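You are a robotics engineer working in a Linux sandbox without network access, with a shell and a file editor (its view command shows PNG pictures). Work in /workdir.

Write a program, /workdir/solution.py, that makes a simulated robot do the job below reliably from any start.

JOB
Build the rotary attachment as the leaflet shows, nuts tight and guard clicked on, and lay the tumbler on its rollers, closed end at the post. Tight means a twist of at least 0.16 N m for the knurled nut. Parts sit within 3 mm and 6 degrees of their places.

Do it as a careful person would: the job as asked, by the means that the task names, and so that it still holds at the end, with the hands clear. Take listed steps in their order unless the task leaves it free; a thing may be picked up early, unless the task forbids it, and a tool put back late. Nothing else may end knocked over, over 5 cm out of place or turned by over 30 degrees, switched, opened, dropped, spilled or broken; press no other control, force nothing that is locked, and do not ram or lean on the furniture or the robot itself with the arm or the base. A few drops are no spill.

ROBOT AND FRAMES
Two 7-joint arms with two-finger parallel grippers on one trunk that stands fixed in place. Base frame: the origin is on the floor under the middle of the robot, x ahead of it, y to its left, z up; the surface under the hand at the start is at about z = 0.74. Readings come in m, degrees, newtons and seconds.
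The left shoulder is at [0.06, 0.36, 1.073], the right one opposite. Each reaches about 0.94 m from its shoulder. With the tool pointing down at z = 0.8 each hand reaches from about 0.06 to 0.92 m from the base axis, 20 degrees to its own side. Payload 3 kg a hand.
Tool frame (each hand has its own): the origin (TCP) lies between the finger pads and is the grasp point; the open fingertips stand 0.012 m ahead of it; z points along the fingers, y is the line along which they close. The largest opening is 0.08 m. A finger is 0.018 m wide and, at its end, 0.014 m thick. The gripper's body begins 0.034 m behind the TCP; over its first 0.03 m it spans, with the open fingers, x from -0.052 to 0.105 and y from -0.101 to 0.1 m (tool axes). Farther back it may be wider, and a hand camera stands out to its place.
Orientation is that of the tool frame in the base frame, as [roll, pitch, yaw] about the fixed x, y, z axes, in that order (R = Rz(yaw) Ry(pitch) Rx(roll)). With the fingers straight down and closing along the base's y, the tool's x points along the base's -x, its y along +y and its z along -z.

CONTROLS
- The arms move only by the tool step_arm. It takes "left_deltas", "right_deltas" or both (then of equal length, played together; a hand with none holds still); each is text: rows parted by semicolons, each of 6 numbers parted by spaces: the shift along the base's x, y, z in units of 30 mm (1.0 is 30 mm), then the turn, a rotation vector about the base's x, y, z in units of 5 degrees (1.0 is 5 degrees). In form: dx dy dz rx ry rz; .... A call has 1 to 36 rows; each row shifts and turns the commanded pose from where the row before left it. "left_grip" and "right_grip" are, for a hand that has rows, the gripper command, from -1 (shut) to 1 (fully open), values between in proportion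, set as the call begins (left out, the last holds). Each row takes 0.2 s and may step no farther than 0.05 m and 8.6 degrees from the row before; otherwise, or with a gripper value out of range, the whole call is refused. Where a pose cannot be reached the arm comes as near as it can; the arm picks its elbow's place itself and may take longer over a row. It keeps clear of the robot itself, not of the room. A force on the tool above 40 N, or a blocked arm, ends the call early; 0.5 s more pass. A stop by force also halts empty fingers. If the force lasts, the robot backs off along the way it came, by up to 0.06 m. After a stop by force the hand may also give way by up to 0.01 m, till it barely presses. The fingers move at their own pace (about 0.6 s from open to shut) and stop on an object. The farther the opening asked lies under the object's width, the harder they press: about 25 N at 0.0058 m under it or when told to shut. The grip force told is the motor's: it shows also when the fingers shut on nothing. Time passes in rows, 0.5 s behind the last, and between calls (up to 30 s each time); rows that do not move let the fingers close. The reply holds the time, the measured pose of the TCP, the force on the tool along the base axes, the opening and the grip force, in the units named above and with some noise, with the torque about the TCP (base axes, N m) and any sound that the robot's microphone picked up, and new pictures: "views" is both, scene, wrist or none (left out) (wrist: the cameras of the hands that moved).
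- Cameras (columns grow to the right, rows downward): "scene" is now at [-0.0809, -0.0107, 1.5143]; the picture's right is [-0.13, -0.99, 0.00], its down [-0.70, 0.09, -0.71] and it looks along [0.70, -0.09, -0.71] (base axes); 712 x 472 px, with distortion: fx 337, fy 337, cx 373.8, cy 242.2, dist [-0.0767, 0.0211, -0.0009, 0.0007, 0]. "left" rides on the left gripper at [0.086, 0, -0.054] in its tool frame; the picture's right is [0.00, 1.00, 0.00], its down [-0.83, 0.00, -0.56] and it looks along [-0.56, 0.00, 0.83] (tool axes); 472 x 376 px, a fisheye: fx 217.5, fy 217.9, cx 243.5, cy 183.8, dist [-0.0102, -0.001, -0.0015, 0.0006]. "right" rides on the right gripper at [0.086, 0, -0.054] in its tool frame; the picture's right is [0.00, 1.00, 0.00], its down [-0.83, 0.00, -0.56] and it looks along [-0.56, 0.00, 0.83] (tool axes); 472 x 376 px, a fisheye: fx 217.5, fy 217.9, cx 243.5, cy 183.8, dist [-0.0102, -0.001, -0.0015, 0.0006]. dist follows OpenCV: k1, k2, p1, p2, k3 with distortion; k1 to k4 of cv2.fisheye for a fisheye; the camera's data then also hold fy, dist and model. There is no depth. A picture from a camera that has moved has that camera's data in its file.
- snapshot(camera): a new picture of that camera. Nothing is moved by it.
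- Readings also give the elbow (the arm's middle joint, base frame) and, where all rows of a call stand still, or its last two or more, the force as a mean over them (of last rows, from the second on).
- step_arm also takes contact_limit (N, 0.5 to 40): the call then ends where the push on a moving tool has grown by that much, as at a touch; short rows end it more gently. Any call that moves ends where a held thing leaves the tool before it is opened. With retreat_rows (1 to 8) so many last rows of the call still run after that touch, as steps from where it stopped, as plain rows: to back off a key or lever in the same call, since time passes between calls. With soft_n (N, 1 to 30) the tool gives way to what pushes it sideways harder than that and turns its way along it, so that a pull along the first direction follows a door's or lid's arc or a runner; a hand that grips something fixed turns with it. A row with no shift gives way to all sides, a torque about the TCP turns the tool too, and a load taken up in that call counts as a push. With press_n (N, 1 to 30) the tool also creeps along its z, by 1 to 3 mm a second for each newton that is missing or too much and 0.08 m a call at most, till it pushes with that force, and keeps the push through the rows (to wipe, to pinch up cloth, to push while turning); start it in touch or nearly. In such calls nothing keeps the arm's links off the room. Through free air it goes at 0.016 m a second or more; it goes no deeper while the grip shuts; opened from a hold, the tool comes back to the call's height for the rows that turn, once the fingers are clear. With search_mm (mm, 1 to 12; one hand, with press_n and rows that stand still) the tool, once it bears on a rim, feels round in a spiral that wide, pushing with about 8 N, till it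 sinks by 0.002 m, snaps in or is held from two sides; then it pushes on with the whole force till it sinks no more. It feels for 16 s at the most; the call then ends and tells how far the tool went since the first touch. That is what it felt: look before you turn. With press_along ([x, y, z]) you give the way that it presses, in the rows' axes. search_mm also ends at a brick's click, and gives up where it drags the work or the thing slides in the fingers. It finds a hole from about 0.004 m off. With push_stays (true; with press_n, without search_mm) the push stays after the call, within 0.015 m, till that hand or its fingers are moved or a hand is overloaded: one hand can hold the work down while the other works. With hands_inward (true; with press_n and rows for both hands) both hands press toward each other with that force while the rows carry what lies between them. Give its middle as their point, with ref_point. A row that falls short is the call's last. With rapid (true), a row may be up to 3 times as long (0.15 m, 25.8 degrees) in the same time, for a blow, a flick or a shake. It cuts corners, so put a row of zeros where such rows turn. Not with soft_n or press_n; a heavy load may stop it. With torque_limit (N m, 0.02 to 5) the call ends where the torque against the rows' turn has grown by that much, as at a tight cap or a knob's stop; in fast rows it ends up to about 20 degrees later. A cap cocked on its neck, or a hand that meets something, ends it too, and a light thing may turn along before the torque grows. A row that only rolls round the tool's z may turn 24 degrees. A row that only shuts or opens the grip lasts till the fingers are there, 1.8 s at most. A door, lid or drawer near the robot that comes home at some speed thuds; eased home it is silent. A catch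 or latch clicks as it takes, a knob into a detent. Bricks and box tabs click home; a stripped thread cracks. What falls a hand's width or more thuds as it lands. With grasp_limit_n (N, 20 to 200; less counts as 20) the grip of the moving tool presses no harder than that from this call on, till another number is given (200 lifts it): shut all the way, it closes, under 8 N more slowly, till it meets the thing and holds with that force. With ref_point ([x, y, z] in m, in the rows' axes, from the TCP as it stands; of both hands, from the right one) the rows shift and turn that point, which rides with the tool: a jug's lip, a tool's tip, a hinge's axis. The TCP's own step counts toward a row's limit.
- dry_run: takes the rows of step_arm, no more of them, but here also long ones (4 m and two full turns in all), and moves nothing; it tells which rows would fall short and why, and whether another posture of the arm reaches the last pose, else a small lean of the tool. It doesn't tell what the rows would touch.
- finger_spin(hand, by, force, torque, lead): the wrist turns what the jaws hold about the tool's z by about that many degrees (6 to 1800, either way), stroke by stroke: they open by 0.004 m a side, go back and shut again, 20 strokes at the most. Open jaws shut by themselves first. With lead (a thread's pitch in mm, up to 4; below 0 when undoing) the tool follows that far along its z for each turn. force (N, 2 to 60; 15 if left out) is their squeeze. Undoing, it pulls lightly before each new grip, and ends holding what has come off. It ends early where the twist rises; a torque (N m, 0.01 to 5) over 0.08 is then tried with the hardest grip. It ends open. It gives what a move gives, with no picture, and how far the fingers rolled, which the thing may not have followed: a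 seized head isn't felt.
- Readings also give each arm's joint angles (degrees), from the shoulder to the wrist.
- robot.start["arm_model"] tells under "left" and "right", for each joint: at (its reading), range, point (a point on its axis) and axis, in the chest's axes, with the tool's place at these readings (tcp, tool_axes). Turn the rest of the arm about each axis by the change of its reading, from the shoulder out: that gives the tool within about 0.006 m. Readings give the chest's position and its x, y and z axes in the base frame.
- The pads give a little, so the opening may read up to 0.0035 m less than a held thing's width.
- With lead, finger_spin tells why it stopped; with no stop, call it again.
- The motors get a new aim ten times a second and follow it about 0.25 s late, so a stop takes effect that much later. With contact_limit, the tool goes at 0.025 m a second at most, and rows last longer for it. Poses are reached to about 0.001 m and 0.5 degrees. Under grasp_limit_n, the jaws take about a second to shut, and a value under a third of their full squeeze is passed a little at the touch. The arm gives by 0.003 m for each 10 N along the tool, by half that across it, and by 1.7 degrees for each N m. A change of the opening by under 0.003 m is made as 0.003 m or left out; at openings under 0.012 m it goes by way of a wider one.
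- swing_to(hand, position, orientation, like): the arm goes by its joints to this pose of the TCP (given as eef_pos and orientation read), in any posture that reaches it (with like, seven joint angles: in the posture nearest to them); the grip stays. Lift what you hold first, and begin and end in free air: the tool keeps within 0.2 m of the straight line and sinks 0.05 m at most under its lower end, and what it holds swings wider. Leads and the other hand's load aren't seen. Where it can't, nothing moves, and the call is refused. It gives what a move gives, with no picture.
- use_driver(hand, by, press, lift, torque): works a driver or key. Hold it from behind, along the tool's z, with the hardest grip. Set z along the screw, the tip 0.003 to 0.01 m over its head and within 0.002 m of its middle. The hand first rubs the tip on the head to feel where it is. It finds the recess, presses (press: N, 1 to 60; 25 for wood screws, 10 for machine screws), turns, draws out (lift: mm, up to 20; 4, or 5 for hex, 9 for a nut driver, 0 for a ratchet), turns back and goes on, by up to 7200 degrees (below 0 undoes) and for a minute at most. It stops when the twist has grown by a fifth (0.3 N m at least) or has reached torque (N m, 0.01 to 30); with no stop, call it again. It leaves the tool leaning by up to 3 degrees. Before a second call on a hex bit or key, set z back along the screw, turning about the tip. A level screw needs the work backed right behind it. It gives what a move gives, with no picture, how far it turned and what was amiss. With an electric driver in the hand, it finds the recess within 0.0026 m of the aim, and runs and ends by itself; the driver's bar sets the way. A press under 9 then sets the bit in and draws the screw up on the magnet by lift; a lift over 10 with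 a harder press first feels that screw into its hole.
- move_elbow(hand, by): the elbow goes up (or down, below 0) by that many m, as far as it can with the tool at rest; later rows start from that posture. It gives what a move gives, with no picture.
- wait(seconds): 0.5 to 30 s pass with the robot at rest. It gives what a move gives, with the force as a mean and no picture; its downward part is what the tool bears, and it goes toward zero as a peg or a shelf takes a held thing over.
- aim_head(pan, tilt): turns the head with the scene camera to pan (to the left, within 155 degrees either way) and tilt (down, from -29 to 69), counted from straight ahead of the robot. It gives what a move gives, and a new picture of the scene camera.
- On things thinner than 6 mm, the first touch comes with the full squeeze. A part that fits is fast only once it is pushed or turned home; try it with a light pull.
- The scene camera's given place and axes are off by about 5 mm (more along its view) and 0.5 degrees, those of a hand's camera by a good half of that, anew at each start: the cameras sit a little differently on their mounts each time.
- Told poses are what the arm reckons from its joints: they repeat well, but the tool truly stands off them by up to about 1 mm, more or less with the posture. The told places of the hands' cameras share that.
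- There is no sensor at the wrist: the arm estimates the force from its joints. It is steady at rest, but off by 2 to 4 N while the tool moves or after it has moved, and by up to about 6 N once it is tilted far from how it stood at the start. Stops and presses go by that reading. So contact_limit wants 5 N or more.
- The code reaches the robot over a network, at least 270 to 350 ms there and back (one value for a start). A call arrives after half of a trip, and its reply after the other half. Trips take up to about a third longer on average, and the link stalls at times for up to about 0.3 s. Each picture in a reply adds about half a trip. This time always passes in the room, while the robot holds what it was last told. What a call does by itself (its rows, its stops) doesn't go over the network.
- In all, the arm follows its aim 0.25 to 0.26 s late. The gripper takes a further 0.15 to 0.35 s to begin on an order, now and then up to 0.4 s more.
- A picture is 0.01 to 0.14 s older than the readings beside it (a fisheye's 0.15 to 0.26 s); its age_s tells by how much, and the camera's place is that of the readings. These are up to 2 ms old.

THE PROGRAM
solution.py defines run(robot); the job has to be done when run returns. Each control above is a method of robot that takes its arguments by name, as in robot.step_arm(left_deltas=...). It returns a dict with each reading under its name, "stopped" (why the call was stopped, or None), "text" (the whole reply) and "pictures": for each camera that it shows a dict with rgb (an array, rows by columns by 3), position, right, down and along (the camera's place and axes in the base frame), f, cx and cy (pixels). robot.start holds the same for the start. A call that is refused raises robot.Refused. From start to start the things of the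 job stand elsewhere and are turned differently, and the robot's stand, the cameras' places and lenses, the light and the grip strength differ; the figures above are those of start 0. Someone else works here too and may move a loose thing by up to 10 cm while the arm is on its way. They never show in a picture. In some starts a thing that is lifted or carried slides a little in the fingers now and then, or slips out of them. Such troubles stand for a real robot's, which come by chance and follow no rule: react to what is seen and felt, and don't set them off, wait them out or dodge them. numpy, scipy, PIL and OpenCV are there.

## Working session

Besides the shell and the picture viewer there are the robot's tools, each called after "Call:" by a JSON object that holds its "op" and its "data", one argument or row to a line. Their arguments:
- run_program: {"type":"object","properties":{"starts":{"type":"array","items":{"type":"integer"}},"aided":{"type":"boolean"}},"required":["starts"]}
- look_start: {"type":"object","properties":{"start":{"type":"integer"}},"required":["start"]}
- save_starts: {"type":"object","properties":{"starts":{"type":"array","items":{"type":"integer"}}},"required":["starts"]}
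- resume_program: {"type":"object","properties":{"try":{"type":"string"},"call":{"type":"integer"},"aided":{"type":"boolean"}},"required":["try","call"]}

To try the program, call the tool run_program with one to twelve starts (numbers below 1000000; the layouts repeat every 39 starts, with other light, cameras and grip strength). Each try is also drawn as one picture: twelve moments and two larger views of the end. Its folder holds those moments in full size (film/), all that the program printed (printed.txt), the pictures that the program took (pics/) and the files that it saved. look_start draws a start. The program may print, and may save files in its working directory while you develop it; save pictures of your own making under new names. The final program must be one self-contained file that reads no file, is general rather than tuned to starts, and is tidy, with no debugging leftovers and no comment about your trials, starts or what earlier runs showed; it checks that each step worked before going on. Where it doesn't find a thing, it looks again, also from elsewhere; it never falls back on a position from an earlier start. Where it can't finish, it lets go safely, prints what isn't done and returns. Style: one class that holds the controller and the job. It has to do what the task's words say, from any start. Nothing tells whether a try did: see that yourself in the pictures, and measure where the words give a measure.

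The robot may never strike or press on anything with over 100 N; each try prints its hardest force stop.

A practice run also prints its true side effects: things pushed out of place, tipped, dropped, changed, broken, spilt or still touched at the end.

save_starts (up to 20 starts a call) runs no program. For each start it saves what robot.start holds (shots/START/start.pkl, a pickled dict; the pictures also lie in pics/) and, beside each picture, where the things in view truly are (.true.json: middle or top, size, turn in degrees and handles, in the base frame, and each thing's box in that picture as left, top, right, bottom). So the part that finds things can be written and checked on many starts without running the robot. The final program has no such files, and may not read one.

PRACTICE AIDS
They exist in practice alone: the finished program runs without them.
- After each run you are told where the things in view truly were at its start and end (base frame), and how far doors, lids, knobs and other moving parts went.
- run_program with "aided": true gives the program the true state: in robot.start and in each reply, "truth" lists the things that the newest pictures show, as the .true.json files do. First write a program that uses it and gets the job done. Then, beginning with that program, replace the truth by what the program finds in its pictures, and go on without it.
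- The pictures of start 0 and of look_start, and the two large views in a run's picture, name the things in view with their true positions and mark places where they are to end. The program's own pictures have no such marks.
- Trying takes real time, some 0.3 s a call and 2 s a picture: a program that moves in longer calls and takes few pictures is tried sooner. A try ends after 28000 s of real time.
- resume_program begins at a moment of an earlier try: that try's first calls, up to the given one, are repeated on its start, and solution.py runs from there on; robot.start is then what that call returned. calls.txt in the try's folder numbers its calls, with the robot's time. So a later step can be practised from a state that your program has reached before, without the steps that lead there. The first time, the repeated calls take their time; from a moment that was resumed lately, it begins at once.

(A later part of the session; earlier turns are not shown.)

```bash
cd /workdir && cat parts/b_parts.py && cat dev/z_dev.py && cat dev/x_drop.py && cat dev/lg.py && cat dev/tr.sh
```

```text
# ------------------------------------------------------------------------------------------- parts

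SIDES = (1, -1)
PLATE_TOP = 14
ROWS = (-54.5, 118.5)
LYING = rot(Y, 90)


def kind_of(name, stuffs, shape, rests=(Z,), halves=False, twins=(), pinches=(), seats=(), sign=None, loose=False, entry=(0, 0, 0)):
    """A kind of thing.

    stuffs: the colours it is found by; rests: the own axes that can point up; halves: whether half a
    turn about its z leaves it the same; twins: turns (axis, degrees) after which it looks nearly the
    same; pinches: (point in mm, closing axis, width in mm, cost); seats: its places in the plate's
    frame; sign: the shape to scan for, if not the whole; loose: whether it often lies askew; entry:
    where it is lowered to, from its seat, in mm.
    """
    is_round = all(solid.round for solid in shape)
    points = skin(shape, 4 * MM)
    bulk = max(shape, key=lambda solid: solid.half.prod()).stuff
    body = skin([solid for solid in shape if solid.stuff == bulk], 8 * MM)
    core = (body.min(0) + body.max(0)) / 2
    turns = range(0, 360, 15) if is_round else (0, 180) if halves else (0,)
    return Record(name=name, stuffs=stuffs.split(), shape=shape, rests=rests, round=is_round, pinches=pinches,
                  turns=np.array([frame(turn=rot(Z, a)) for a in turns]), twins=[turned(np.eye(4), rot(*twin), core) for twin in twins],
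                  seats=seats, sign=sign or shape, loose=loose, entry=np.array(entry) * MM, skin=points, core=core,
                  middle=(points.min(0) + points.max(0)) / 2, radius=np.linalg.norm(np.ptp(points, axis=0)) / 2)


def thing_of(kind, pose):
    """A thing that is not built in yet. It is sure if it cannot have been taken for a look-alike pose."""
    return Record(kind=kind, pose=pose, seat=None, quality=0, sure=False)


def seat(u, v, height, turn=None):
    return frame(np.array([u, v, PLATE_TOP + height]) * MM, turn)


def pins(diameter, us, vs, top):
    return [rod('steel', diameter, u, v, (13, top)) for u in us for v in vs]


BASE = kind_of('base', 'blue', [box('blue', (-140, 140), (-60, 60), (3, 13.3))]
               + pins(4.5, [-113.5], (29, -29), 27) + pins(4, [-80], (50, -50), 24) + pins(5.5, [90.5], [0], 36)
               + pins(4.5, ROWS, (35, -35), 58) + pins(4, ROWS, (13, -13), 25) + pins(5.5, ROWS, [0], 73),
               sign=[box('blue', (-140, 140), (-60, 60), (3, 13.3))])
TRAY = kind_of('tray', 'white', [box('white', (-45, 45), (-129, 129), (0, 5))]
               + [box('white', (22 * s, 31 * s), (20, 122), (5, 13)) for s in SIDES]
               + [rod('steel', 4, 0, y, (5, top)) for y, top in ((0, 12), (-55, 12), (-105, 22))],
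               sign=[box('white', (-45, 45), (-129, 129), (0, 5))])
LEAFLET = kind_of('leaflet', 'white', [moved(box('white', (0, 1), (-211, 211), (0, 297)), frame(2 * MM * Z, rot(Y, 30)))],
                  sign=[box('white', (0, 16), (-211, 211), (0, 4))])
CRADLE = kind_of('cradle', 'white', [box('white', (-50, 68), (-29, 29), (0, 4))]
                 + [box('white', x, (-29, 29), (4, 10)) for x in ((-42, -30), (48, 60))]
                 + [box('white', x, (13.5 * s, 20 * s), (10, 25)) for x in ((-42, -30), (48, 60)) for s in SIDES])
BLOCK = kind_of('bearing block', 'brass', [box('brass', (-8, 8), (-17, 17), (0, 26))]
                + [box('brass', (-8, 8), (5.5 * s, 17 * s), (26, 35)) for s in SIDES]
                + [rod('dark', 5.5, 0, 11 * s, z) for s in SIDES for z in ((35, 35.1), (-0.1, 0))],
                rests=(Z, X, Y, -Z), halves=True, twins=[(X, 90), (X, 180), (X, 270)],
                pinches=[((0, 0, 25), X, 16, 0), ((0, 0, 17), X, 16, 0.6), ((0, 0, 20), Y, 34, 1), ((0, 0, 28), Y, 34, 1.5),
                         ((0, 0, 9), Y, 34, 1.5)] + [((0, 8 * s, z), X, 16, 2) for s in SIDES for z in (9, 25)],
                seats=[seat(u, v, 0) for u in ROWS for v in (24, -24)])
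MOTOR = kind_of('motor', 'black',
                [box('steel', (-21, 21), (-36, 36), (0, 8)), box('black', (-13, 13), (-20.4, 20.4), (8, 46)),
                 box('white', (-10.3, 10.3), (-7.1, 7.1), (46, 46.1)),
                 rod('steel', 5, (21, 29), 0, 24.5), rod('white', 19, (29, 39), 0, 24.5)]
                + [box('steel', (13 * s, 21 * s), (-21, 21), (8, 46)) for s in SIDES]
                + [rod('dark', 6.6, 0, 29 * s, (8, 8.1)) for s in SIDES],
                rests=(Z, X, -Z, unit([0, 0.93, -0.367]), unit([0, -0.93, -0.367]), -X), twins=[(Z, 180)],
                pinches=[((0, 0, 32), Y, 41, 0), ((0, 0, 43), X, 42, 1), ((0, 0, 4), X, 42, 3)]
                + [((10 * s, 0, 34), Y, 41, 2) for s in SIDES]
                + [((0, y * s, z), X, 42, 3) for y, z in ((16, 40), (20, 30), (20, 18), (24, 5)) for s in SIDES],
                seats=[seat(-113.5, 0, 0)])
ROLLER = kind_of('roller', 'black', [rod('black', 26, 0, 0, (-65.5, 84)), rod('white', 30.5, 0, 0, (-107.5, -97.5)),
                                     rod('steel', 8, 0, 0, (-97.5, -65.5)), rod('steel', 8, 0, 0, (84, 108.5))],
                 rests=(X,), loose=True, twins=[(X, 180)],
                 pinches=[((0, 0, 8 + d), Y, 26, abs(d) / 40) for d in (0, -20, 20, -55, 60)],
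                 seats=[seat(23.5, v, 30, LYING) for v in (24, -24)])
BAR = kind_of('keeper bar', 'red', [box('red', (-8, 8), (-42.8, 42.8), (0, 10.3))]
              + [rod('dark', d, 0, y, z) for d, y in ((6.5, 0), (5.5, 35), (5.5, -35)) for z in ((10.3, 10.4), (-0.1, 0))],
              rests=(Z, X), halves=True, loose=True, twins=[(Y, 90)],
              pinches=[((0, y, 8), X, 16, abs(y) / 25) for y in (0, 14, -14, 30, -30)] + [((6, 0, 5.15), Z, 10, 1)],
              seats=[seat(u, 0, 35) for u in ROWS])
NUT = kind_of('knurled nut', 'black', [rod('black', 21.6, 0, 0, (4.6, 15)), rod('steel', 12, 0, 0, (0, 4.6)),
                                       rod('dark', 6, 0, 0, (15, 15.1)), rod('dark', 6, 0, 0, (-0.1, 0))],
              rests=(Z, unit(X + Z), X, -Z), loose=True, twins=[(X, 180)], pinches=[((0, 0, 11), Y, 22, 0)],
              seats=[seat(u, 0, 45) for u in ROWS], entry=(0, 0, 6))
GUARD = kind_of('gear guard', 'yellow', [box('yellow', (-9.5, 9.5), (-56, 56), (50, 54))]
                + [box('yellow', (-9.5, 9.5), (42 * s, 56 * s), (0, 50)) for s in SIDES],
                rests=(Z, X, -Z), halves=True,
                pinches=[((0, y, 53), X, 19, abs(y) / 60) for y in (0, 33, -33)]
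                + [((0, 49 * s, 50), X, 19, 0.4) for s in SIDES] + [((0, 49 * s, z), Y, 14, 2) for s in SIDES for z in (12, 22, 29)],
                seats=[seat(-80, 0, 0)])
POST = kind_of('stop post', 'green white', [rod('white', 10, 0, 0, (0, 1.6)), rod('white', 13.9, 0, 0, (1.6, 78)),
                                            rod('green', 13.9, 0, 0, (78, 95.5))],
               rests=(Z, X), pinches=[((0, 0, 84), Y, 14, 0), ((0, 0, 62), Y, 14, 0.5)], seats=[seat(90.5, 0, 0)])
TUMBLER = kind_of('tumbler', 'black mirror', [rod('mirror', 56.4, 0, 0, (0, 112)), rod('black', 53.2, 0, 0, (112, 112.1))],
                  rests=(Z, X), twins=[(X, 180)], pinches=[((0, 0, z), Y, 56, (z - 56) / 40) for z in (56, 75, 85, 92, 99)],
                  seats=[seat(82.5, 0, 63.2, LYING.T)], entry=(-7, 0, 0))
ORDER = (BLOCK, MOTOR, ROLLER, BAR, NUT, GUARD, POST, TUMBLER)

HAND_BODY = [box('hand', (-21, 21), (-103, 103), (-100, -34)), box('hand', (20, 105), (-13, 13), (-85, -40)),
             box('hand', (-52, -20), (-25, 25), (-85, -38)), rod('hand', 96, 0, 0, (-260, -100))]


def fingers(opening, grow=0):
    """Both fingers in the tool frame at an opening (m), thickened by some millimetres."""
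    inner = opening / MM / 2
    pieces = ((9, 0, 14.5, -6, 12), (9.5, 4, 21, -14, -5), (10.5, 3, 28, -34, -14))
    return [box('hand', (-w - grow, w + grow), (s * (inner + near), s * (inner + far + grow)), (back - grow, tip + grow))
            for w, near, far, back, tip in pieces for s in SIDES]


def resting(kind, up, yaw, at):
    """The pose of a thing that stands over a point with the given own axis up."""
    turn = rot(Z, yaw) @ swing(up, Z)
    centre = turn @ kind.middle
    return frame(np.asarray(at) - [centre[0], centre[1], (kind.skin @ turn[2]).min()], turn)


def middle(thing):
    return carry(thing.pose, thing.kind.middle)


def mismatch(kind, a, b):
    """The distance (m) and the angle (degrees) between two poses of a thing, symmetry allowed for."""
    distance = np.linalg.norm(carry(a, kind.middle) - carry(b, kind.middle))
    if kind.round:
        return distance, angle(a[:3, 2], b[:3, 2])
    return distance, math.degrees(min(np.linalg.norm(rotvec((a @ turn)[:3, :3] @ b[:3, :3].T)) for turn in kind.turns))


def overlap(a, b):
    """Whether two things would be in the same place."""
    inside = gap(b.kind.shape, carry(inverse(b.pose) @ a.pose, a.kind.skin)).min() < -4 * MM
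    return inside or (a.kind is b.kind and np.linalg.norm(middle(a) - middle(b)) < 0.012)




# ---- development layer (not part of the final file)
import pickle, io, os, time, traceback, zlib
KINDS = {k.name: k for k in (BASE, TRAY, LEAFLET, CRADLE) + ORDER}
TRUE = {'rotary base': BASE, 'bearing block': BLOCK, 'stepper motor': MOTOR, 'drive roller': ROLLER, 'keeper bar': BAR,
        'knurled nut': NUT, 'gear guard': GUARD, 'stop post': POST, 'steel tumbler': TUMBLER}
class _P(pickle.Pickler):
    def persistent_id(self, o):
        if isinstance(o, Record) and getattr(o, 'name', None) in KINDS: return o.name
class _U(pickle.Unpickler):
    def persistent_load(self, n): return KINDS[n]
def _dumps(o):
    f = io.BytesIO(); _P(f).dump(o); return f.getvalue()
def read_log(folder):
    out = []
    with open(folder + '/log.pkl', 'rb') as f:
        while True:
            try: out.append(pickle.load(f))
            except Exception: return out
def reply_of(entry):
    r = dict(entry['reply']); r['pictures'] = {k: {**p, 'rgb': cv2.imdecode(p['rgb'], 1)} for k, p in (r.get('pictures') or {}).items()}; return r
def restore(b, log, n):
    """state as it was when call n had just been asked for"""
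    es = [e for e in log if e['n'] <= n]
    vars(b).update(_U(io.BytesIO(es[-1]['state'])).load())
    maps = [e['maps'] for e in es if e['maps']]
    if maps: m = pickle.loads(zlib.decompress(maps[-1])); b.strangers, b.table_top, b.desk = m[0], m[1], m[-1]
    for t in b.things: vars(t).setdefault('sure',False)
    if b.held and not hasattr(b.held, 'taken'): b.held.taken = b.held.in_hand
class Tap:
    def __init__(s, robot): s.r = robot; s.start = robot.start; s.Refused = robot.Refused; s.n = 0; s.sig = None; s.f = open('log.pkl', 'wb'); s.truth = {}
    def write(s, name, kw, reply):
        b = s.b; saved = [(t, vars(t).pop('relief', None)) for t in b.things + [b.held] * bool(b.held)]
        state = _dumps({k: v for k, v in vars(b).items() if k not in ('robot', 'reply', 'strangers', 'table_top', 'desk')})
        for t, r in saved:
            if r is not None: t.relief = r
        sig = None if b.strangers is None else float(b.strangers.sum(dtype=np.float64))
        maps = zlib.compress(pickle.dumps((b.strangers, b.table_top, b.desk)), 1) if sig != s.sig else None; s.sig = sig
        r = dict(reply); r['pictures'] = {k: {**p, 'rgb': cv2.imencode('.png', np.asarray(p['rgb']))[1]} for k, p in (r.get('pictures') or {}).items()}
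        stack = '>'.join(f.name for f in traceback.extract_stack() if f.name in vars(RotaryBuilder) and f.name not in ('build', 'play', 'work', 'persist'))
        pickle.dump(dict(n=s.n, name=name, kw=kw, reply=r, state=state, maps=maps, stack=stack), s.f); s.f.flush()
    def __getattr__(s, name):
        def call(**kw):
            reply = getattr(s.r, name)(**kw); s.n += 1; s.write(name, kw, reply)
            if reply.get('stopped') and 'press_n' not in kw and 'contact_limit' not in kw: s.b.log(f'STOP {reply["stopped"]}')
            return reply
        return call
def true_error(reply, thing):
    T = reply.get('truth') or []; T = T['things'] if isinstance(T, dict) else T
    c = [(middle(thing) - t['centre'], t) for t in T if TRUE.get(t['name']) is thing.kind]
    if not c: return ''
    d, t = min(c, key=lambda e: np.linalg.norm(e[0]))
    yaw = math.degrees(math.atan2(thing.pose[1, 0], thing.pose[0, 0]))
    return 'err %s yaw %.1f/%s tilt %.1f/%s' % (np.round(d / MM, 1), yaw, t['yaw'], angle(thing.pose[:3, 2], Z), t['tilt'])
class Dev(RotaryBuilder):
    def log(self, text):
        with open('trace.txt', 'a') as f: f.write(f'{self.robot.n:4d} {self.reply["clock"]:6.1f} {text}\n')
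    def note(self, text):
        self.log('* %s' % text)
        if isinstance(text, ValueError): self.log(traceback.format_exc())
        if not str(text).endswith((': done','above its place')) and not str(text).startswith('press'): print(f'{self.robot.n} {str(text)[:110]}')
    def tell(self, tag, t): self.log('  %s %s q%.2f %s %s' % (tag, t.kind.name, getattr(t, 'quality', -1), np.round(middle(t) / MM).astype(int), true_error(self.reply, t)))
    def map_table(self, views):
        super().map_table(views)
        for t in self.things:
            if t.kind is not CRADLE: self.tell('map', t)
    def recognise(self, thing, views):
        was = thing.pose; ok = super().recognise(thing, views); d, a = mismatch(thing.kind, was, thing.pose)
        self.tell('see%d(%s moved %.1f %.0f)' % (len(views), ok, d / MM, a), thing); return ok
    def sight_held(self, view):
        was = self.held.in_hand
        try: super().sight_held(view)
        finally: self.tell('held(slid %s %.1f)' % (np.round((carry(self.held.in_hand, self.held.kind.middle) - carry(was, self.held.kind.middle)) / MM, 1), mismatch(self.held.kind, was, self.held.in_hand)[1]), self.held)
    def sight_base(self, views, **k):
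        was = self.base.pose; ok = super().sight_base(views, **k); self.tell('base(%s moved %s %.2f)' % (ok, np.round((self.base.pose - was)[:2, 3] / MM, 1), mismatch(BASE, was, self.base.pose)[1]), self.base); return ok
    def sits(self, thing, seat, views, within):
        ok = super().sits(thing, seat, views, within); self.tell('sits(%s off %.1f)' % (ok, thing.off / MM), thing); return ok
    def take(self, leg):
        self.log('take %s %s %s cost %.1f leans %s tight %d' % (leg.thing.kind.name, leg.hand, 'rough' if leg.rough else 'hop' if leg.stops else 'final', leg.cost, [round(angle(t[:3, 2], -Z)) for t in leg.tools if t is not None], leg.ground.slack))
        return super().take(leg)
def run(robot):
    tap = Tap(robot); b = tap.b = Dev(tap); tap.write('start', {}, robot.start)
    if RESUME:
        restore(b, read_log('/workdir/runs/' + RESUME[0]), RESUME[1] + 1); tap.n = RESUME[1]
        for c in b.cameras.values(): vars(c).setdefault('mount', frame((0.086,0,-0.054),np.array([[0,1,0],[-0.8267,0,-0.5626],[-0.5626,0,0.8267]]).T))
    try: ENTRY(b)
    except Exception:
        b.log(traceback.format_exc()); print(traceback.format_exc()[-150:])
    print('end', tap.n, 'calls', b.reply['clock'], 's; cpu %.0f' % time.process_time())
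ENTRY = lambda b: b.work()
RESUME = None
# practice drops (dev only)
ODDS = {'bearing block': .1, 'motor': .4, 'roller': .3, 'keeper bar': .3, 'knurled nut': .3, 'gear guard': .55, 'stop post': .4, 'tumbler': .25}
_path_to = Dev.path_to
def _dropping(self, hand, goal, opening):
    path = _path_to(self, hand, goal, opening); t = self.held
    D = globals().setdefault('_D', Record(rng=np.random.default_rng(int(abs(self.robot.start['right_eef_pos'][0]) * 1e4 + self.robot.start['pictures']['left']['cx'] * 100)), done=set()))
    if t and len(path) > 12 and t.kind.name not in D.done and D.rng.random() < ODDS[t.kind.name]:
        D.done.add(t.kind.name); k = int(len(path) * D.rng.uniform(.12, .8))
        self.play(hand, path[:k]); self.held = None
        self.play(hand, path[k:k + 4], min(.08, self.opening(hand) + .012))
        t.pose = self.tool(hand) @ t.in_hand; self.dropped = t
        raise RuntimeError(f'DROP {t.kind.name} {k}/{len(path)} slipped out')
    return path
Dev.path_to = _dropping
_drag = Dev.tow
def _tow(self, t):
    w = _drag(self, t); self.log('tow %s %s' % (t.kind.name, (w.hand, np.round(w.shift * 1e3), round(float(lean_of(w.tool)))) if np.isfinite(w.cost) else None)); return w
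Dev.tow = _tow
from off import *

def folder(r): return r if r.startswith('/') else '/workdir/runs/'+r
_L={}
def log(r):
    if r not in _L: _L[r]=read_log(folder(r))
    return _L[r]
def entry(r,n): return [e for e in log(r) if e['n']==n][0]
def state(r,n,reply=None):
    """builder with the state held when call n was asked for, and the reply of call n (or another)"""
    b=RotaryBuilder(Fake); restore(b,log(r),n); b.reply=reply_of(entry(r,n if reply is None else reply))
    for c in b.cameras.values(): vars(c).setdefault('mount',MOUNT)
    return b
def truths(rep):
    T=rep.get('truth') or []; return T['things'] if isinstance(T,dict) else T
def show(r,a,z):
    for e in log(r):
        if a<=e['n']<=z:
            k=e['kw']; p=e['reply']; h='left' if 'left_deltas' in k or k.get('camera')=='left' else 'right'
            rows=k.get(h+'_deltas','').split(';'); o={x:(round(y,2) if isinstance(y,float) else y) for x,y in k.items() if 'deltas' not in x}
            d=np.sum([[float(v) for v in w.split()] for w in rows if w]or[[0]*6],0)*np.array([30,30,30,5,5,5])
            print(e['n'],'%.1f'%p['clock'],h[0],'>'.join(e['stack'].split('>')[-3:]),len(rows),np.round(d,1),o,'->',np.round(np.array(p[h+'_eef_pos'])*1000,1),'F',p[h+'_contact_force'],'w%.1f'%(p[h+'_width']*1000),(p.get('stopped') or '')[:70],p.get('sound') or '')
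def pics(r,ns,scale=2,crop=None,cols=3,kinds=None):
    ims=[]
    for n in ns:
        b=state(r,n+1 if n+1<=log(r)[-1]['n'] else n,n)
        for h in b.reply['pictures']:
            if h not in HANDS: continue
            v=b.view(h); v.rgb=b.reply['pictures'][h]['rgb']; v.name='%d %s'%(n,h)
            ts=sorted(b.things,key=lambda t:(t is not b.held, np.linalg.norm(middle(t)-v.tool[:3,3])))
            ims.append(draw(v,ts,scale,crop))
    tile(ims,cols=cols)
if __name__=='__main__':
    if sys.argv[2]=='p': pics(sys.argv[1],[int(v) for v in sys.argv[3].split(',')],*map(eval,sys.argv[4:]))
    else: show(sys.argv[1],int(sys.argv[2]),int(sys.argv[3]))
#!/bin/sh
# compact trace: tr.sh RUN [from] [to]
awk -v a=${2:-0} -v z=${3:-9999} '$1+0>=a && $1+0<=z || $1+0==0' /workdir/runs/$1/trace.txt | grep -v '^ *File\|^   *[~^a-z]\|^$\| map \|: done' | sed 's/bearing //; s/keeper //; s/knurled //; s/gear //; s/stop post/post/; s/ tilt / t /; s/  */ /g; s/\[ /[/g' | cut -c1-150
```

```bash
cd /workdir && grep -n "DROP" runs/023_start165/trace.txt; sh dev/tr.sh 023_start165 | tail -32
```

```text
93: 136  392.3 * DROP roller 8/23 slipped out
212: 422 1179.2 * DROP stop post 13/17 slipped out
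 397 1125.1 base(True moved [-1.7 -1.7] 0.12) base q0.67 [735 19 778] err [-0.9 -0.3 2.4] yaw -93.4/-93.0 t 0.1/0
 398 1126.8 held(slid [-0. -0. -0.] 0.0) guard q0.77 [739 98 828] err [1.4 0.5 0.5] yaw 86.7/-93.0 t 0.1/0
 398 1126.8 base(True moved [-0.3 -0.1] 0.06) base q0.66 [735 19 778] err [-1.2 -0.4 1.9] yaw -93.4/-93.0 t 0.2/0
 400 1130.5 * the guard is held up 11 mm above its place
 403 1138.1 * the guard is held up 3 mm above its place
 408 1149.0 base(True moved [0.3 -0.2] 0.05) base q0.63 [735 18 778] err [-0.9 -0.6 2.4] yaw -93.4/-93.0 t 0.1/0
 408 1149.0 sits(True off 2.2) guard q0.90 [739 98 784] err [-0.7 0.4 1.7] yaw 86.8/-93.0 t 0.9/0
 414 1162.4 base(True moved [0.9 1. ] 0.10) base q0.73 [736 19 779] err [0. 0.4 2.6] yaw -93.4/-93.0 t 0.0/0
 414 1162.4 sits(True off 0.3) guard q0.73 [741 99 781] err [-0.2 1. 0.5] yaw 86.9/-93.0 t 0.2/0
 414 1162.4 take post left final cost 0.3 leans [8, 7] tight 0
 417 1168.5 see1(True moved 0.6 0) post q0.82 [566 32 793] err [-0.9 1.3 -0.2] yaw -75.0/15.0 t 0.0/0
 422 1179.2 * DROP post 13/17 slipped out
 437 1220.8 base(True moved [-0.5 -1. ] 0.19) base q0.65 [736 18 779] err [-0.4 -0.6 2.7] yaw -93.3/-93.0 t 0.0/0
 437 1220.8 see8(True moved 2.9 1) tumbler q0.68 [876 224 797] err [-1.5 0.3 1.3] yaw 0.1/12.0 t 2.6/0
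 439 1231.0 see2(True moved 0.9 1) post q0.63 [718 -59 814] err [-0.1 -1.2 -0.5] yaw 2.3/61.0 t 23.2/23
 439 1231.0 take post right final cost 0.6 leans [8, 15] tight 0
 442 1238.6 see1(True moved 4.3 6) post q0.63 [721 -61 816] err [3.2 -3.5 0.9] yaw 133.1/61.0 t 28.8/23
 446 1248.5 held(slid [-0.2 0.1 -0.1] 0.0) post q0.68 [731 -72 871] err [-1.2 -4.2 -2.2] yaw 71.7/0.0 t 0.2/6
 446 1248.5 base(True moved [1. -0.1] 0.76) base q0.65 [737 18 777] err [0.6 -0.7 1.4] yaw -94.0/-93.0 t 0.1/0
 447 1250.5 held(slid [-0. -0. -0.] 0.0) post q0.67 [730 -72 842] err [-1.7 -4.1 -2.2] yaw 71.2/-1.0 t 0.2/6
 447 1250.5 base(True moved [-0.7 0.2] 0.50) base q0.64 [736 19 777] err [-0.1 -0.4 1.3] yaw -93.5/-93.0 t 0.1/0
 451 1258.3 base(True moved [0.6 0.3] 0.05) base q0.65 [737 19 778] err [0.5 -0.1 1.9] yaw -93.5/-93.0 t 0.1/0
 451 1258.3 sits(True off 0.2) post q0.62 [731 -71 801] err [-0.9 -5.4 -0.5] yaw 71.5/0.0 t 0.9/8
 451 1258.3 take tumbler left final cost 6.2 leans [57, 30] tight 0
 455 1272.8 see1(True moved 2.7 3) tumbler q0.74 [876 224 796] err [-2.3 0.4 0. ] yaw -15.0/12.0 t 0.0/0
 459 1287.9 held(slid [-2.5 -0. 2.6] 3.9) tumbler q0.83 [735 1 882] err [-0. 0.6 1.2] yaw 85.4/171.0 t 86.0/87
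 459 1287.9 base(True moved [-0. -0.1] 0.09) base q0.69 [737 19 778] err [0.5 -0.3 2.1] yaw -93.4/-93.0 t 0.0/0
 460 1289.8 held(slid [0. -0. -0.7] 1.0) tumbler q0.82 [735 0 829] err [0.2 1. 1.3] yaw -86.6/178.0 t 90.7/91
 460 1289.8 base(True moved [-1.2 0.4] 0.25) base q0.69 [735 19 778] err [-0.7 0.1 2.2] yaw -93.1/-93.0 t 0.0/0
 465 1298.8 base(True moved [0.9 -0.1] 0.38) base q0.58 [736 19 778] err [0.3 -0. 2.4] yaw -93.5/-93.0 t 0.0/0
 465 1298.8 sits(True off 1.4) tumbler q0.91 [734 -6 819] err [0.2 0.5 1.6] yaw -117.9/177.0 t 90.1/90
 466 1303.8 * The attachment is built and the tumbler lies on its rollers.
```

```bash
cd /workdir && sed -n 1,140p parts/d_plan.py
```

```text
# ----------------------------------------------------------------------------- reach and clearance

DOWN = np.diag([-1.0, 1.0, -1.0])
REACH = 0.709
WRIST_RADIUS = 0.06
AREA = ((0.42, 1.04), (-0.54, 0.58))
MAP_CORNER, MAP_SIZE = np.array([0.3, -0.7]), (850, 1450)
PUT_SPARE = 6 * MM
BACK_OFF = 35 * MM
HOP_COST = 3.5


def pointing(yaw, lean):
    """A tool orientation: straight down with the camera toward the robot, leaned forward, then turned."""
    return rot(Z, yaw) @ rot(Y, -lean) @ DOWN


def posture(hand, tools):
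    """For tool poses: the centres of the wrist and of the plate beside it, the wrist's distance from the shoulder and its roll."""
    shoulder = np.array([0.06, 0.36 * HANDS[hand], 1.073])
    along = tools[..., :3, 2]
    flange = tools[..., :3, 3] - 0.21 * along
    backward = unit(shoulder - flange)
    forearm = backward + 0.5 * Z
    offset = unit(forearm - (forearm * along).sum(-1, keepdims=True) * along)
    wrist = flange + 0.088 * offset
    roll = np.degrees(np.arctan2((offset * tools[..., :3, 1]).sum(-1), (offset * tools[..., :3, 0]).sum(-1)))
    bulges = np.stack([wrist, wrist + 0.08 * HANDS[hand] * np.cross(offset, along)], -2)
    return bulges, np.linalg.norm(wrist - shoulder, axis=-1), (roll * HANDS[hand] + 225) % 360 - 225


def blend(hand, a, b, pace=0.045):
    """Poses that ease from a to b, at most a pace apart, turning the way round that the last joint allows."""
    tilts, yaws = [], []
    for pose in (a, b):
        tilt = swing(-Z, pose[:3, 2])
        upright = tilt.T @ pose[:3, :3]
        yaw = math.degrees(math.atan2(-upright[0, 1], upright[1, 1]))
        heading = math.degrees(math.atan2(pose[1, 3] - 0.36 * HANDS[hand], pose[0, 3] - 0.06))
        expected = heading + posture(hand, pose)[2] * HANDS[hand]
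        tilts.append(rotvec(tilt))
        yaws.append(expected + (yaw - expected + 180) % 360 - 180)

    def at(t):
        tilt = cv2.Rodrigues(tilts[0] + t * (tilts[1] - tilts[0]))[0]
        return frame(a[:3, 3] + t * (b[:3, 3] - a[:3, 3]), tilt @ rot(Z, yaws[0] + t * (yaws[1] - yaws[0])) @ DOWN)

    turn = max(100 * math.degrees(np.linalg.norm(rotvec(at(t + 0.01)[:3, :3] @ at(t)[:3, :3].T))) for t in (0, 0.3, 0.5, 0.7, 1))
    count = math.ceil(1.5 * max(np.linalg.norm(b[:3, 3] - a[:3, 3]) / pace, turn / 8.2, 0.1))
    return [at(t * t * (3 - 2 * t)) for t in np.arange(1, count + 1) / count]


def upward(tool):
    """The direction nearest to straight up in which the pads slide along what they hold."""
    return unit(Z - tool[2, 1] * tool[:3, 1])


def way_out(tool, opening, kind, pose):
    """The direction in which the open fingers get off a thing: up or, from under a part of it, well backward."""
    tips = carry(tool, hand_points(round(opening / MM))[0])
    ways = [unit((1 - back) * upward(tool) - back * tool[:3, 2]) for back in (0, 0.4, 0.7, 1, 1.3)]
    swept = [carry(inverse(pose), tips + np.arange(4, 60, 4)[:, None, None] * MM * way) for way in ways[:-1]]
    rooms = np.minimum([gap(kind.shape, points).min() for points in swept], MM)
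    first = np.argmax(rooms > rooms.max() - 2 * MM)
    return ways[first + (first > 0)]


def arch(needs):
    """Heights for the rows of a move that are nowhere under the needs; they rise late and sink early."""
    rows = np.arange(len(needs))
    heights = (needs - 15 * MM * np.maximum(0, np.abs(rows[:, None] - rows) - 2)).max(1)
    return np.minimum(np.maximum.accumulate(heights), np.maximum.accumulate(heights[::-1])[::-1])


def lifted(pose, height):
    return shifted(pose, (height - pose[2, 3]) * Z)


def widened(heights, radius):
    return cv2.dilate(heights, cv2.getStructuringElement(cv2.MORPH_ELLIPSE, (2 * radius + 1,) * 2))


def relief_of(things, strangers=None):
    """The height map of the table with these things on it."""
    heights = np.full(MAP_SIZE, TABLE, np.float32) if strangers is None else strangers.copy()
    for thing in things:
        key = np.round(thing.pose, 4).tobytes()
        if getattr(thing, 'relief', (None,))[0] != key:
            points = (carry(thing.pose, thing.kind.skin)[:, :2] - MAP_CORNER) / MM
            low = np.clip(points.min(0).astype(int), 0, np.array(MAP_SIZE) - 1)
            high = np.clip(points.max(0).astype(int) + 2, low + 1, MAP_SIZE)
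            xs, ys = (MAP_CORNER[i] + np.arange(low[i], high[i]) * MM for i in (0, 1))
            thing.relief = key, low, from_above(thing.kind.shape, thing.pose, xs, ys)[0]
        _, (i, j), relief = thing.relief
        patch = heights[i:i + relief.shape[0], j:j + relief.shape[1]]
        np.maximum(patch, relief, out=patch)
    return heights


def cleared(strangers, thing):
    """A height map of unknown things, without what has turned out to be this thing."""
    strangers = strangers.copy()
    outline = (carry(thing.pose, thing.kind.skin)[:, 1::-1] - MAP_CORNER[::-1]) / MM
    hull = cv2.convexHull(outline.astype(np.int32))
    cv2.fillConvexPoly(strangers, hull, TABLE)
    cv2.polylines(strangers, [hull], True, TABLE, 36)
    return strangers


def terrain(things, strangers):
    """That height map, widened by several margins, with the reach and the spare opening that plans may use."""
    heights = relief_of(things, strangers)
    near = widened(heights, 5)
    clear = widened(near, 7)
    return Record(bare=heights, close=widened(heights, 2), near=near, clear=clear, far=cv2.dilate(clear, np.ones((85, 85))),
                  slack=0, spare=10 * MM)


def tight(ground, slack=1):
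    """The same ground with the least margins that will do."""
    near = ground.near if ground.slack else ground.close
    return Record(**{**vars(ground), 'close': ground.bare, 'near': near, 'slack': slack, 'spare': 4.5 * MM})


def levelled(kind, pose):
    """The nearest pose in which a thing has one of its resting sides down."""
    up = pose[2, :3]
    if kind.round and abs(up[2]) < 0.7:
        rest = unit(up * [1, 1, 0])
    else:
        rest = np.eye(3)[np.abs(up).argmax()] * np.sign(up[np.abs(up).argmax()])
    return turned(pose, swing(pose[:3, :3] @ rest, Z), carry(pose, kind.middle))


def settled(kind, pose, heights, eye):
    """A pose slid along the line of sight until the thing bears on a height map."""
    points = carry(pose, kind.skin)
    floor = np.min([under(heights, points + 2 * MM * side) for side in (X, -X, Y, -Y)], 0)
    rises = floor - points[:, 2]
    rise = rises[rises < 12 * MM].max(initial=TABLE - points[:, 2].min())
```

```bash
cd /workdir && sed -n 140,345p parts/d_plan.py
```

```text
    rise = rises[rises < 12 * MM].max(initial=TABLE - points[:, 2].min())
    sight = carry(pose, kind.middle) - eye
    return shifted(pose, rise * sight / sight[2])


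def locate(thing, views, others, spans, askew=True):
    """Fits a loose thing to the views: level on what it stands on, or askew if that matches clearly better."""
    kind = thing.kind
    heights, eye = relief_of(others), np.mean([eye_of(view)[:3, 3] for view in views], 0)
    free = Record(kind=kind, pose=thing.pose, quality=0)
    if askew or kind.loose:
        fit([free], views, others, [ASKEW], spans)
    best = Record(kind=kind, pose=settled(kind, levelled(kind, free.pose), heights, eye) if kind.seats else free.pose)
    fit([best], views, others, [RESTING], spans)
    distance, turn = mismatch(kind, best.pose, free.pose)
    if distance < (5 if len(views) > 1 else 12) * MM and turn < 4:
        best.quality = max(best.quality, free.quality - 0.03)
    elif free.quality > best.quality + 0.04:
        best, bearing = free, settled(kind, free.pose, heights, eye)
        if abs(bearing[2, 3] - free.pose[2, 3]) < 5 * MM or carry(free.pose, kind.skin)[:, 2].min() < TABLE:
            best.pose = bearing
    thing.pose, thing.quality, thing.support = best.pose, best.quality, best.support


def under(layer, points):
    """The values of a map under points."""
    i = np.clip((points[..., 0] - MAP_CORNER[0]) / MM + 0.5, 0, MAP_SIZE[0] - 1).astype(np.int32)
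    j = np.clip((points[..., 1] - MAP_CORNER[1]) / MM + 0.5, 0, MAP_SIZE[1] - 1).astype(np.int32)
    return layer[i, j]


def headroom(heights, points):
    """How far the lowest of each set of points stands above a height map."""
    return (points[..., 2] - under(heights, points)).min(-1)


def spread_over(poses, points):
    """Points carried by each of many poses."""
    poses = np.asarray(poses, np.float32)
    return points.astype(np.float32) @ poses[:, :3, :3].transpose(0, 2, 1) + poses[:, None, :3, 3]


@lru_cache(None)
def hand_points(opening_mm):
    """Points on the fingers at an opening, and points on the rest of the hand."""
    body = np.vstack([skin(HAND_BODY[:-1], 10 * MM), skin(HAND_BODY[-1:], 18 * MM)])
    return skin(fingers(opening_mm * MM), 5.5 * MM), body[gap(HAND_BODY, body) > -MM]


def lowest(tools, opening):
    """The lowest height that the hand needs to itself in each tool pose."""
    tips, body = ((tools[:, 2, :3] @ points.T).min(1) for points in hand_points(round(opening / MM)))
    return tools[:, 2, 3] + np.minimum(tips - MM, body - 3 * MM)


def touching(points, leans):
    """Tool poses in which the tips of the shut fingers rest on one of some points: for each point, each lean and many headings."""
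    tips = hand_points(0)[0]
    tools = []
    for lean, yaw in itertools.product(leans, range(0, 360, 15)):
        spots = tips[tips[:, 2] > 0.011] @ pointing(yaw, lean).T
        tools.append(frame(-spots[spots[:, 2] < spots[:, 2].min() + 0.5 * MM].mean(0), pointing(yaw, lean)))
    return np.array([shifted(tool, point) for point in points for tool in tools])


def lean_of(tools):
    return np.degrees(np.arccos(np.clip(-tools[..., 2, 2], -1, 1)))


def crowding(tools, opening, ground):
    """A cost for how near the hand comes to things in each tool pose; infinite where it would touch."""
    tips, body = hand_points(round(opening / MM))
    tips = spread_over(tools, tips)
    rows = np.nonzero(headroom(ground.close, tips) > (0.8 - ground.slack) * MM)[0]
    tips, body = tips[rows], spread_over(tools[rows], body)
    cost = np.full(len(tools), np.inf)
    cost[rows] = (0.7 * (headroom(ground.near, tips) < 2 * MM) + 0.2 * (headroom(ground.clear, tips) < 2 * MM)
                  + np.clip(1 - headroom(ground.clear, body) / (12 * MM), 0, 1.5))
    cost[rows[headroom(ground.near, body) < (2.5 - 1.5 * ground.slack) * MM]] = np.inf
    return cost


def rate(hand, tools, opening, ground):
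    """A cost for each tool pose; infinite where the arm cannot take it or the hand would touch something."""
    (wrist, stretch, roll), lean = posture(hand, tools), lean_of(tools)
    able = (stretch < REACH + 4 * MM * ground.slack) & (stretch > 0.3) & (np.abs(roll + 45) < 153 + 6 * ground.slack)
    able &= (lean < 68 + 6 * ground.slack) & (headroom(ground.far, wrist) > WRIST_RADIUS)
    cost = np.where(able, (lean / 30) ** 2 + (np.maximum(stretch - 0.68, 0) / 0.02) ** 2 + ((roll + 40) / 190) ** 4, np.inf)
    for rows in np.array_split(np.nonzero(able)[0], able.sum() // 300 + 1):
        cost[rows] += crowding(tools[rows], opening, ground)
    return cost


def grasps_of(kind):
    """The ways to hold a kind of thing: tool poses in its frame, with the widths and costs."""
    if not hasattr(kind, 'grasps'):
        pad = np.array([(x, 0, z) for x in range(-7, 8, 2) for z in range(-4, 11, 2)]) * MM
        found, bulk = [], [solid for solid in kind.shape if solid.half.min() > 0.5 * MM]
        for (point, axis, width, cost), sign in itertools.product(kind.pinches, (1,) if len(kind.turns) > 1 else SIDES):
            tips, body = hand_points(width + 6)
            body = body[body[:, 2] > -0.09]
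            for lean, back in itertools.product(np.arange(-180, 180, 7.5), (0, 3, 6, 9)):
                along = rot(axis, lean) @ -(X if axis[2] else Z)
                tool = frame(np.array(point) * MM - (PAD_CENTRE + back * MM) * along,
                             np.array([np.cross(sign * axis, along), sign * axis, along]).T)
                touch = (gap(bulk, carry(tool, pad + width * MM / 2 * Y)) < 0.5 * MM).mean()
                if touch > 0.14 and all(gap(bulk, carry(tool, points)).min() > room for points, room in ((tips, 1.5 * MM), (body, 3 * MM))):
                    found.append((tool, width * MM, cost + back / 8 + (0.12 / touch) ** 2))
        kind.grasps = Record(**dict(zip(('tool', 'width', 'cost'), map(np.array, zip(*found)))))
    return kind.grasps


def rough_grips(hand, thing, ground, count=10):
    """The best ways to get the pads round a thing, square to its faces or not: (cost, tool pose, width)."""
    kind, points = thing.kind, carry(thing.pose, thing.kind.skin).astype(np.float32)
    turns = [pointing(yaw, lean) @ rot(X, roll) for yaw in range(0, 360, 15) for lean in range(-60, 61, 15)
             for roll in (0, 15, -15, 30, -30)]
    centres = carry(thing.pose, np.unique([kind.middle] + [np.array(pinch[0]) * MM for pinch in kind.pinches], axis=0))
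    found = []
    for centre, back in itertools.product(centres, (3 * MM, 8 * MM)):
        tools = np.array([frame(centre - back * turn[:, 2], turn) for turn in turns], np.float32)
        tools = tools[posture(hand, tools)[1] < REACH + 8 * MM]
        near = points[np.linalg.norm(points - centre, axis=1) < 0.06]
        x, y, z = np.moveaxis((near - tools[:, None, :3, 3]) @ tools[:, :3, :3] - PAD_CENTRE * Z, -1, 0)
        quarters = np.array([(np.abs(x - a) < 4.5 * MM) & (np.abs(z - b) < 4.5 * MM)
                             for a in (4.5 * MM, -4.5 * MM) for b in (4.5 * MM, -4.5 * MM)])
        faces = np.array([np.where(quarters, side * y, -1).max(2) for side in SIDES])
        high, low = faces.max(1)
        uneven = np.minimum(faces.max(1, keepdims=True) - faces, 6 * MM).sum((0, 1)) / (8 * MM)
        tools[:, :3, 3] += ((high - low) / 2)[:, None] * tools[:, :3, 1]
        widths = np.ceil((high + low) / (3 * MM)) * 3 * MM
        for width in np.unique(widths[(widths > 8 * MM) & (widths < 0.07)]):
            rows = np.nonzero((widths == width) & (uneven < 4.5))[0]
            costs = rate(hand, tools[rows], width + 8 * MM, ground) + 2 * uneven[rows] + 4 * np.abs(tools[rows, 2, 1])
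            found += [(cost, tools[row].astype(float), float(width)) for cost, row in zip(costs, rows) if cost < np.inf]
    clear = (grip for grip in sorted(found, key=lambda grip: grip[0])[:400] if gap(kind.shape, carry(
        inverse(thing.pose) @ grip[1], np.vstack(hand_points(round(grip[2] / MM) + 8)))).min() > 1.5 * MM)
    return list(itertools.islice(clear, count))


def squared(kind, grip, width):
    """What a rough grip becomes as the pads turn the thing square to them at some width; None if no faces fit that."""
    pads = carry(grip, PAD_CENTRE * Z)
    axes = [side * axis for _, axis, across, _ in kind.pinches for side in SIDES if -3.5 < width / MM - across < 2.5]
    if kind.round and axes:
        axes = [unit(grip[:3, 1] * [1, 1, 0])]
    if not axes:
        return None
    axis = max(axes, key=lambda axis: axis @ grip[:3, 1])
    centre = np.array(kind.pinches[0][0]) * MM * Z
    return shifted(turned(grip, swing(grip[:3, 1], axis), pads), axis * ((centre - pads) @ axis))


def alike(kind, pose):
    """The poses in which a thing looks the same as in this one."""
    if not kind.round:
        return pose @ kind.turns
    level = math.degrees(math.atan2(pose[2, 1], pose[2, 0])) if abs(pose[2, 2]) < 0.995 else 0
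    return np.array([pose @ frame(turn=rot(Z, level + a)) for a in np.arange(0, 360, 15 if abs(pose[2, 2]) > 0.5 else 5)])


def eased(kind, pose, tools, opening):
    """Ways to let go of a thing so that it comes to rest in a pose, from the tool poses that hold it there; with costs.

    Beside those poses, these are tipped toward upright as far as the thing still falls back onto the
    same side. All are raised a little where the hand would otherwise touch the floor.
    """
    points, core = carry(pose, kind.skin), carry(pose, kind.core)
    floor = points[:, 2].min()
    tools = np.tile(tools, (2, 1, 1))
    along = tools[:, :3, 2]
    foot = unit(along * [1, 1, 0]) @ (points[points[:, 2] < floor + 0.7 * MM] - core).T
    toppling = np.degrees(np.arctan2(np.minimum(foot.max(1), -foot.min(1)), core[2] - floor))
    tip = np.clip(np.minimum(np.maximum(0.6 * toppling, toppling - 12), lean_of(tools) - 20), 0, 48)
    tip[:len(tip) // 2] = 0
    turns = Rotation.from_rotvec(np.radians(tip)[:, None] * unit(np.cross(along, -Z))).as_matrix()
    tools[:, :3, 3] -= core
    tools[:, :3] = turns @ tools[:, :3]
    tools[:, :3, 3] += core
    tools[:, 2, 3] += floor - core[2] - (turns[:, 2] @ (points - core).T).min(1)
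    drop = np.clip(floor - lowest(tools, opening), 0, np.where(toppling > 55, 45 * MM, 6 * MM))
    tools[:, 2, 3] += drop
    return tools, np.where(tip > 0, 1 + tip / 10, 0) + drop / (3 * MM)


def stances(kind, pose, grips, opening, slack, ease):
    """The tool poses in which grips hold a thing over a bare table: the grips' numbers, the poses and their costs."""
    tools = alike(kind, pose)[None] @ grips[:, None]
    rows, tools = np.repeat(np.arange(len(grips)), tools.shape[1]), tools.reshape(-1, 4, 4)
    steep = tools[:, 2, 2] < (0.4 if ease else -0.25)
    if kind.round and not slack:
        steep &= np.abs(tools[:, 2, 1]) < 0.6
    rows, tools, costs = rows[steep], tools[steep], np.zeros(steep.sum())
    if ease and len(rows):
        rows, (tools, costs) = np.tile(rows, 2), eased(kind, pose, tools, opening)
    tilt = np.degrees(np.arcsin(np.clip(np.abs(tools[:, 2, 1]), 0, 1)))
    most = 12 if kind is TUMBLER else 47 if ease else 35 if slack else 8
    fit = (tilt < most) & (tools[:, 2, 2] < -0.25)
    fit[fit] = lowest(tools[fit], opening) > TABLE - (0.1 + 2 * slack) * MM
    return rows[fit], tools[fit], (costs + tilt / 15)[fit]


def holds(hand, kind, poses, grips, widths, spare, ground, known=0, ease=False, tries=None):
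    """For poses of a thing that have the same side down, and for each grip: the least cost and the tool pose that has it.

    Costs known from the other end of the way are added. With tries, only so many likely grips of each width are rated.
```

```bash
cd /workdir/dev && OMP_NUM_THREADS=1 python lg.py 023_start165 442 451 && OMP_NUM_THREADS=1 python lg.py 023_start165 p 442,446,447,451 1.6 None 2
```

```text
442 1238.6 r take>take>travel 2 [ 0.1 -0.  -0.  -0.  -0.  -0. ] {'views': 'wrist'} -> [707.6 -48.5 905.7] F [-0.6, -0.3, -1.8] w24.1  
443 1240.0 r take>take>home_in 2 [  0.5  -0.2 -20.2  -3.5  -4.4   0.6] {} -> [709.1 -48.9 886.4] F [-0.6, -2.5, 0.8] w24.1  
444 1242.7 r take>take>move 8 [ -0.2   0.1 -35.2  -0.1  -0.    0. ] {'contact_limit': 9} -> [708.5 -48.4 850.2] F [-1.9, -1.7, -1.3] w24.1  
445 1244.1 r take>take>grip 1 [0. 0. 0. 0. 0. 0.] {'right_grip': -1.0} -> [708.5 -48.2 850.4] F [-1.5, 0.4, -1.6] w13.3  
446 1248.5 r mount>insert>travel 18 [ 21.9 -23.8  59.3  31.4   7.9 -59.1] {'views': 'wrist'} -> [730.7 -72.8 909.8] F [-0.8, -1.7, -0.5] w13.3  
447 1250.5 r mount>insert>travel 2 [ -0.3  -0.1 -29.    0.   -0.   -0.7] {'views': 'wrist'} -> [730.1 -72.7 880.8] F [0.3, -0.2, -0.4] w13.3  
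448 1252.7 r mount>insert>home_in 3 [  0.1   0.2 -15.7   0.    0.    0.5] {} -> [730.3 -72.5 865.6] F [-0.8, -3.1, 0.8] w13.3  
449 1254.8 r insert>lower>move 6 [  0.    0.  -25.6   0.    0.    0. ] {'contact_limit': 7} -> [730.9 -71.2 840.4] F [1.0, -0.2, -0.1] w13.3  
450 1256.2 r mount>let_go>grip 1 [0. 0. 0. 0. 0. 0.] {'right_grip': -0.51} -> [730.  -72.1 840.1] F [-3.8, -0.9, -0.4] w19.2  
451 1258.3 r mount>let_go 6 [-0.  0. 55.  0.  0.  0.] {'views': 'wrist'} -> [730.4 -72.  894.9] F [-1.8, -2.6, -0.6] w19.2  
```

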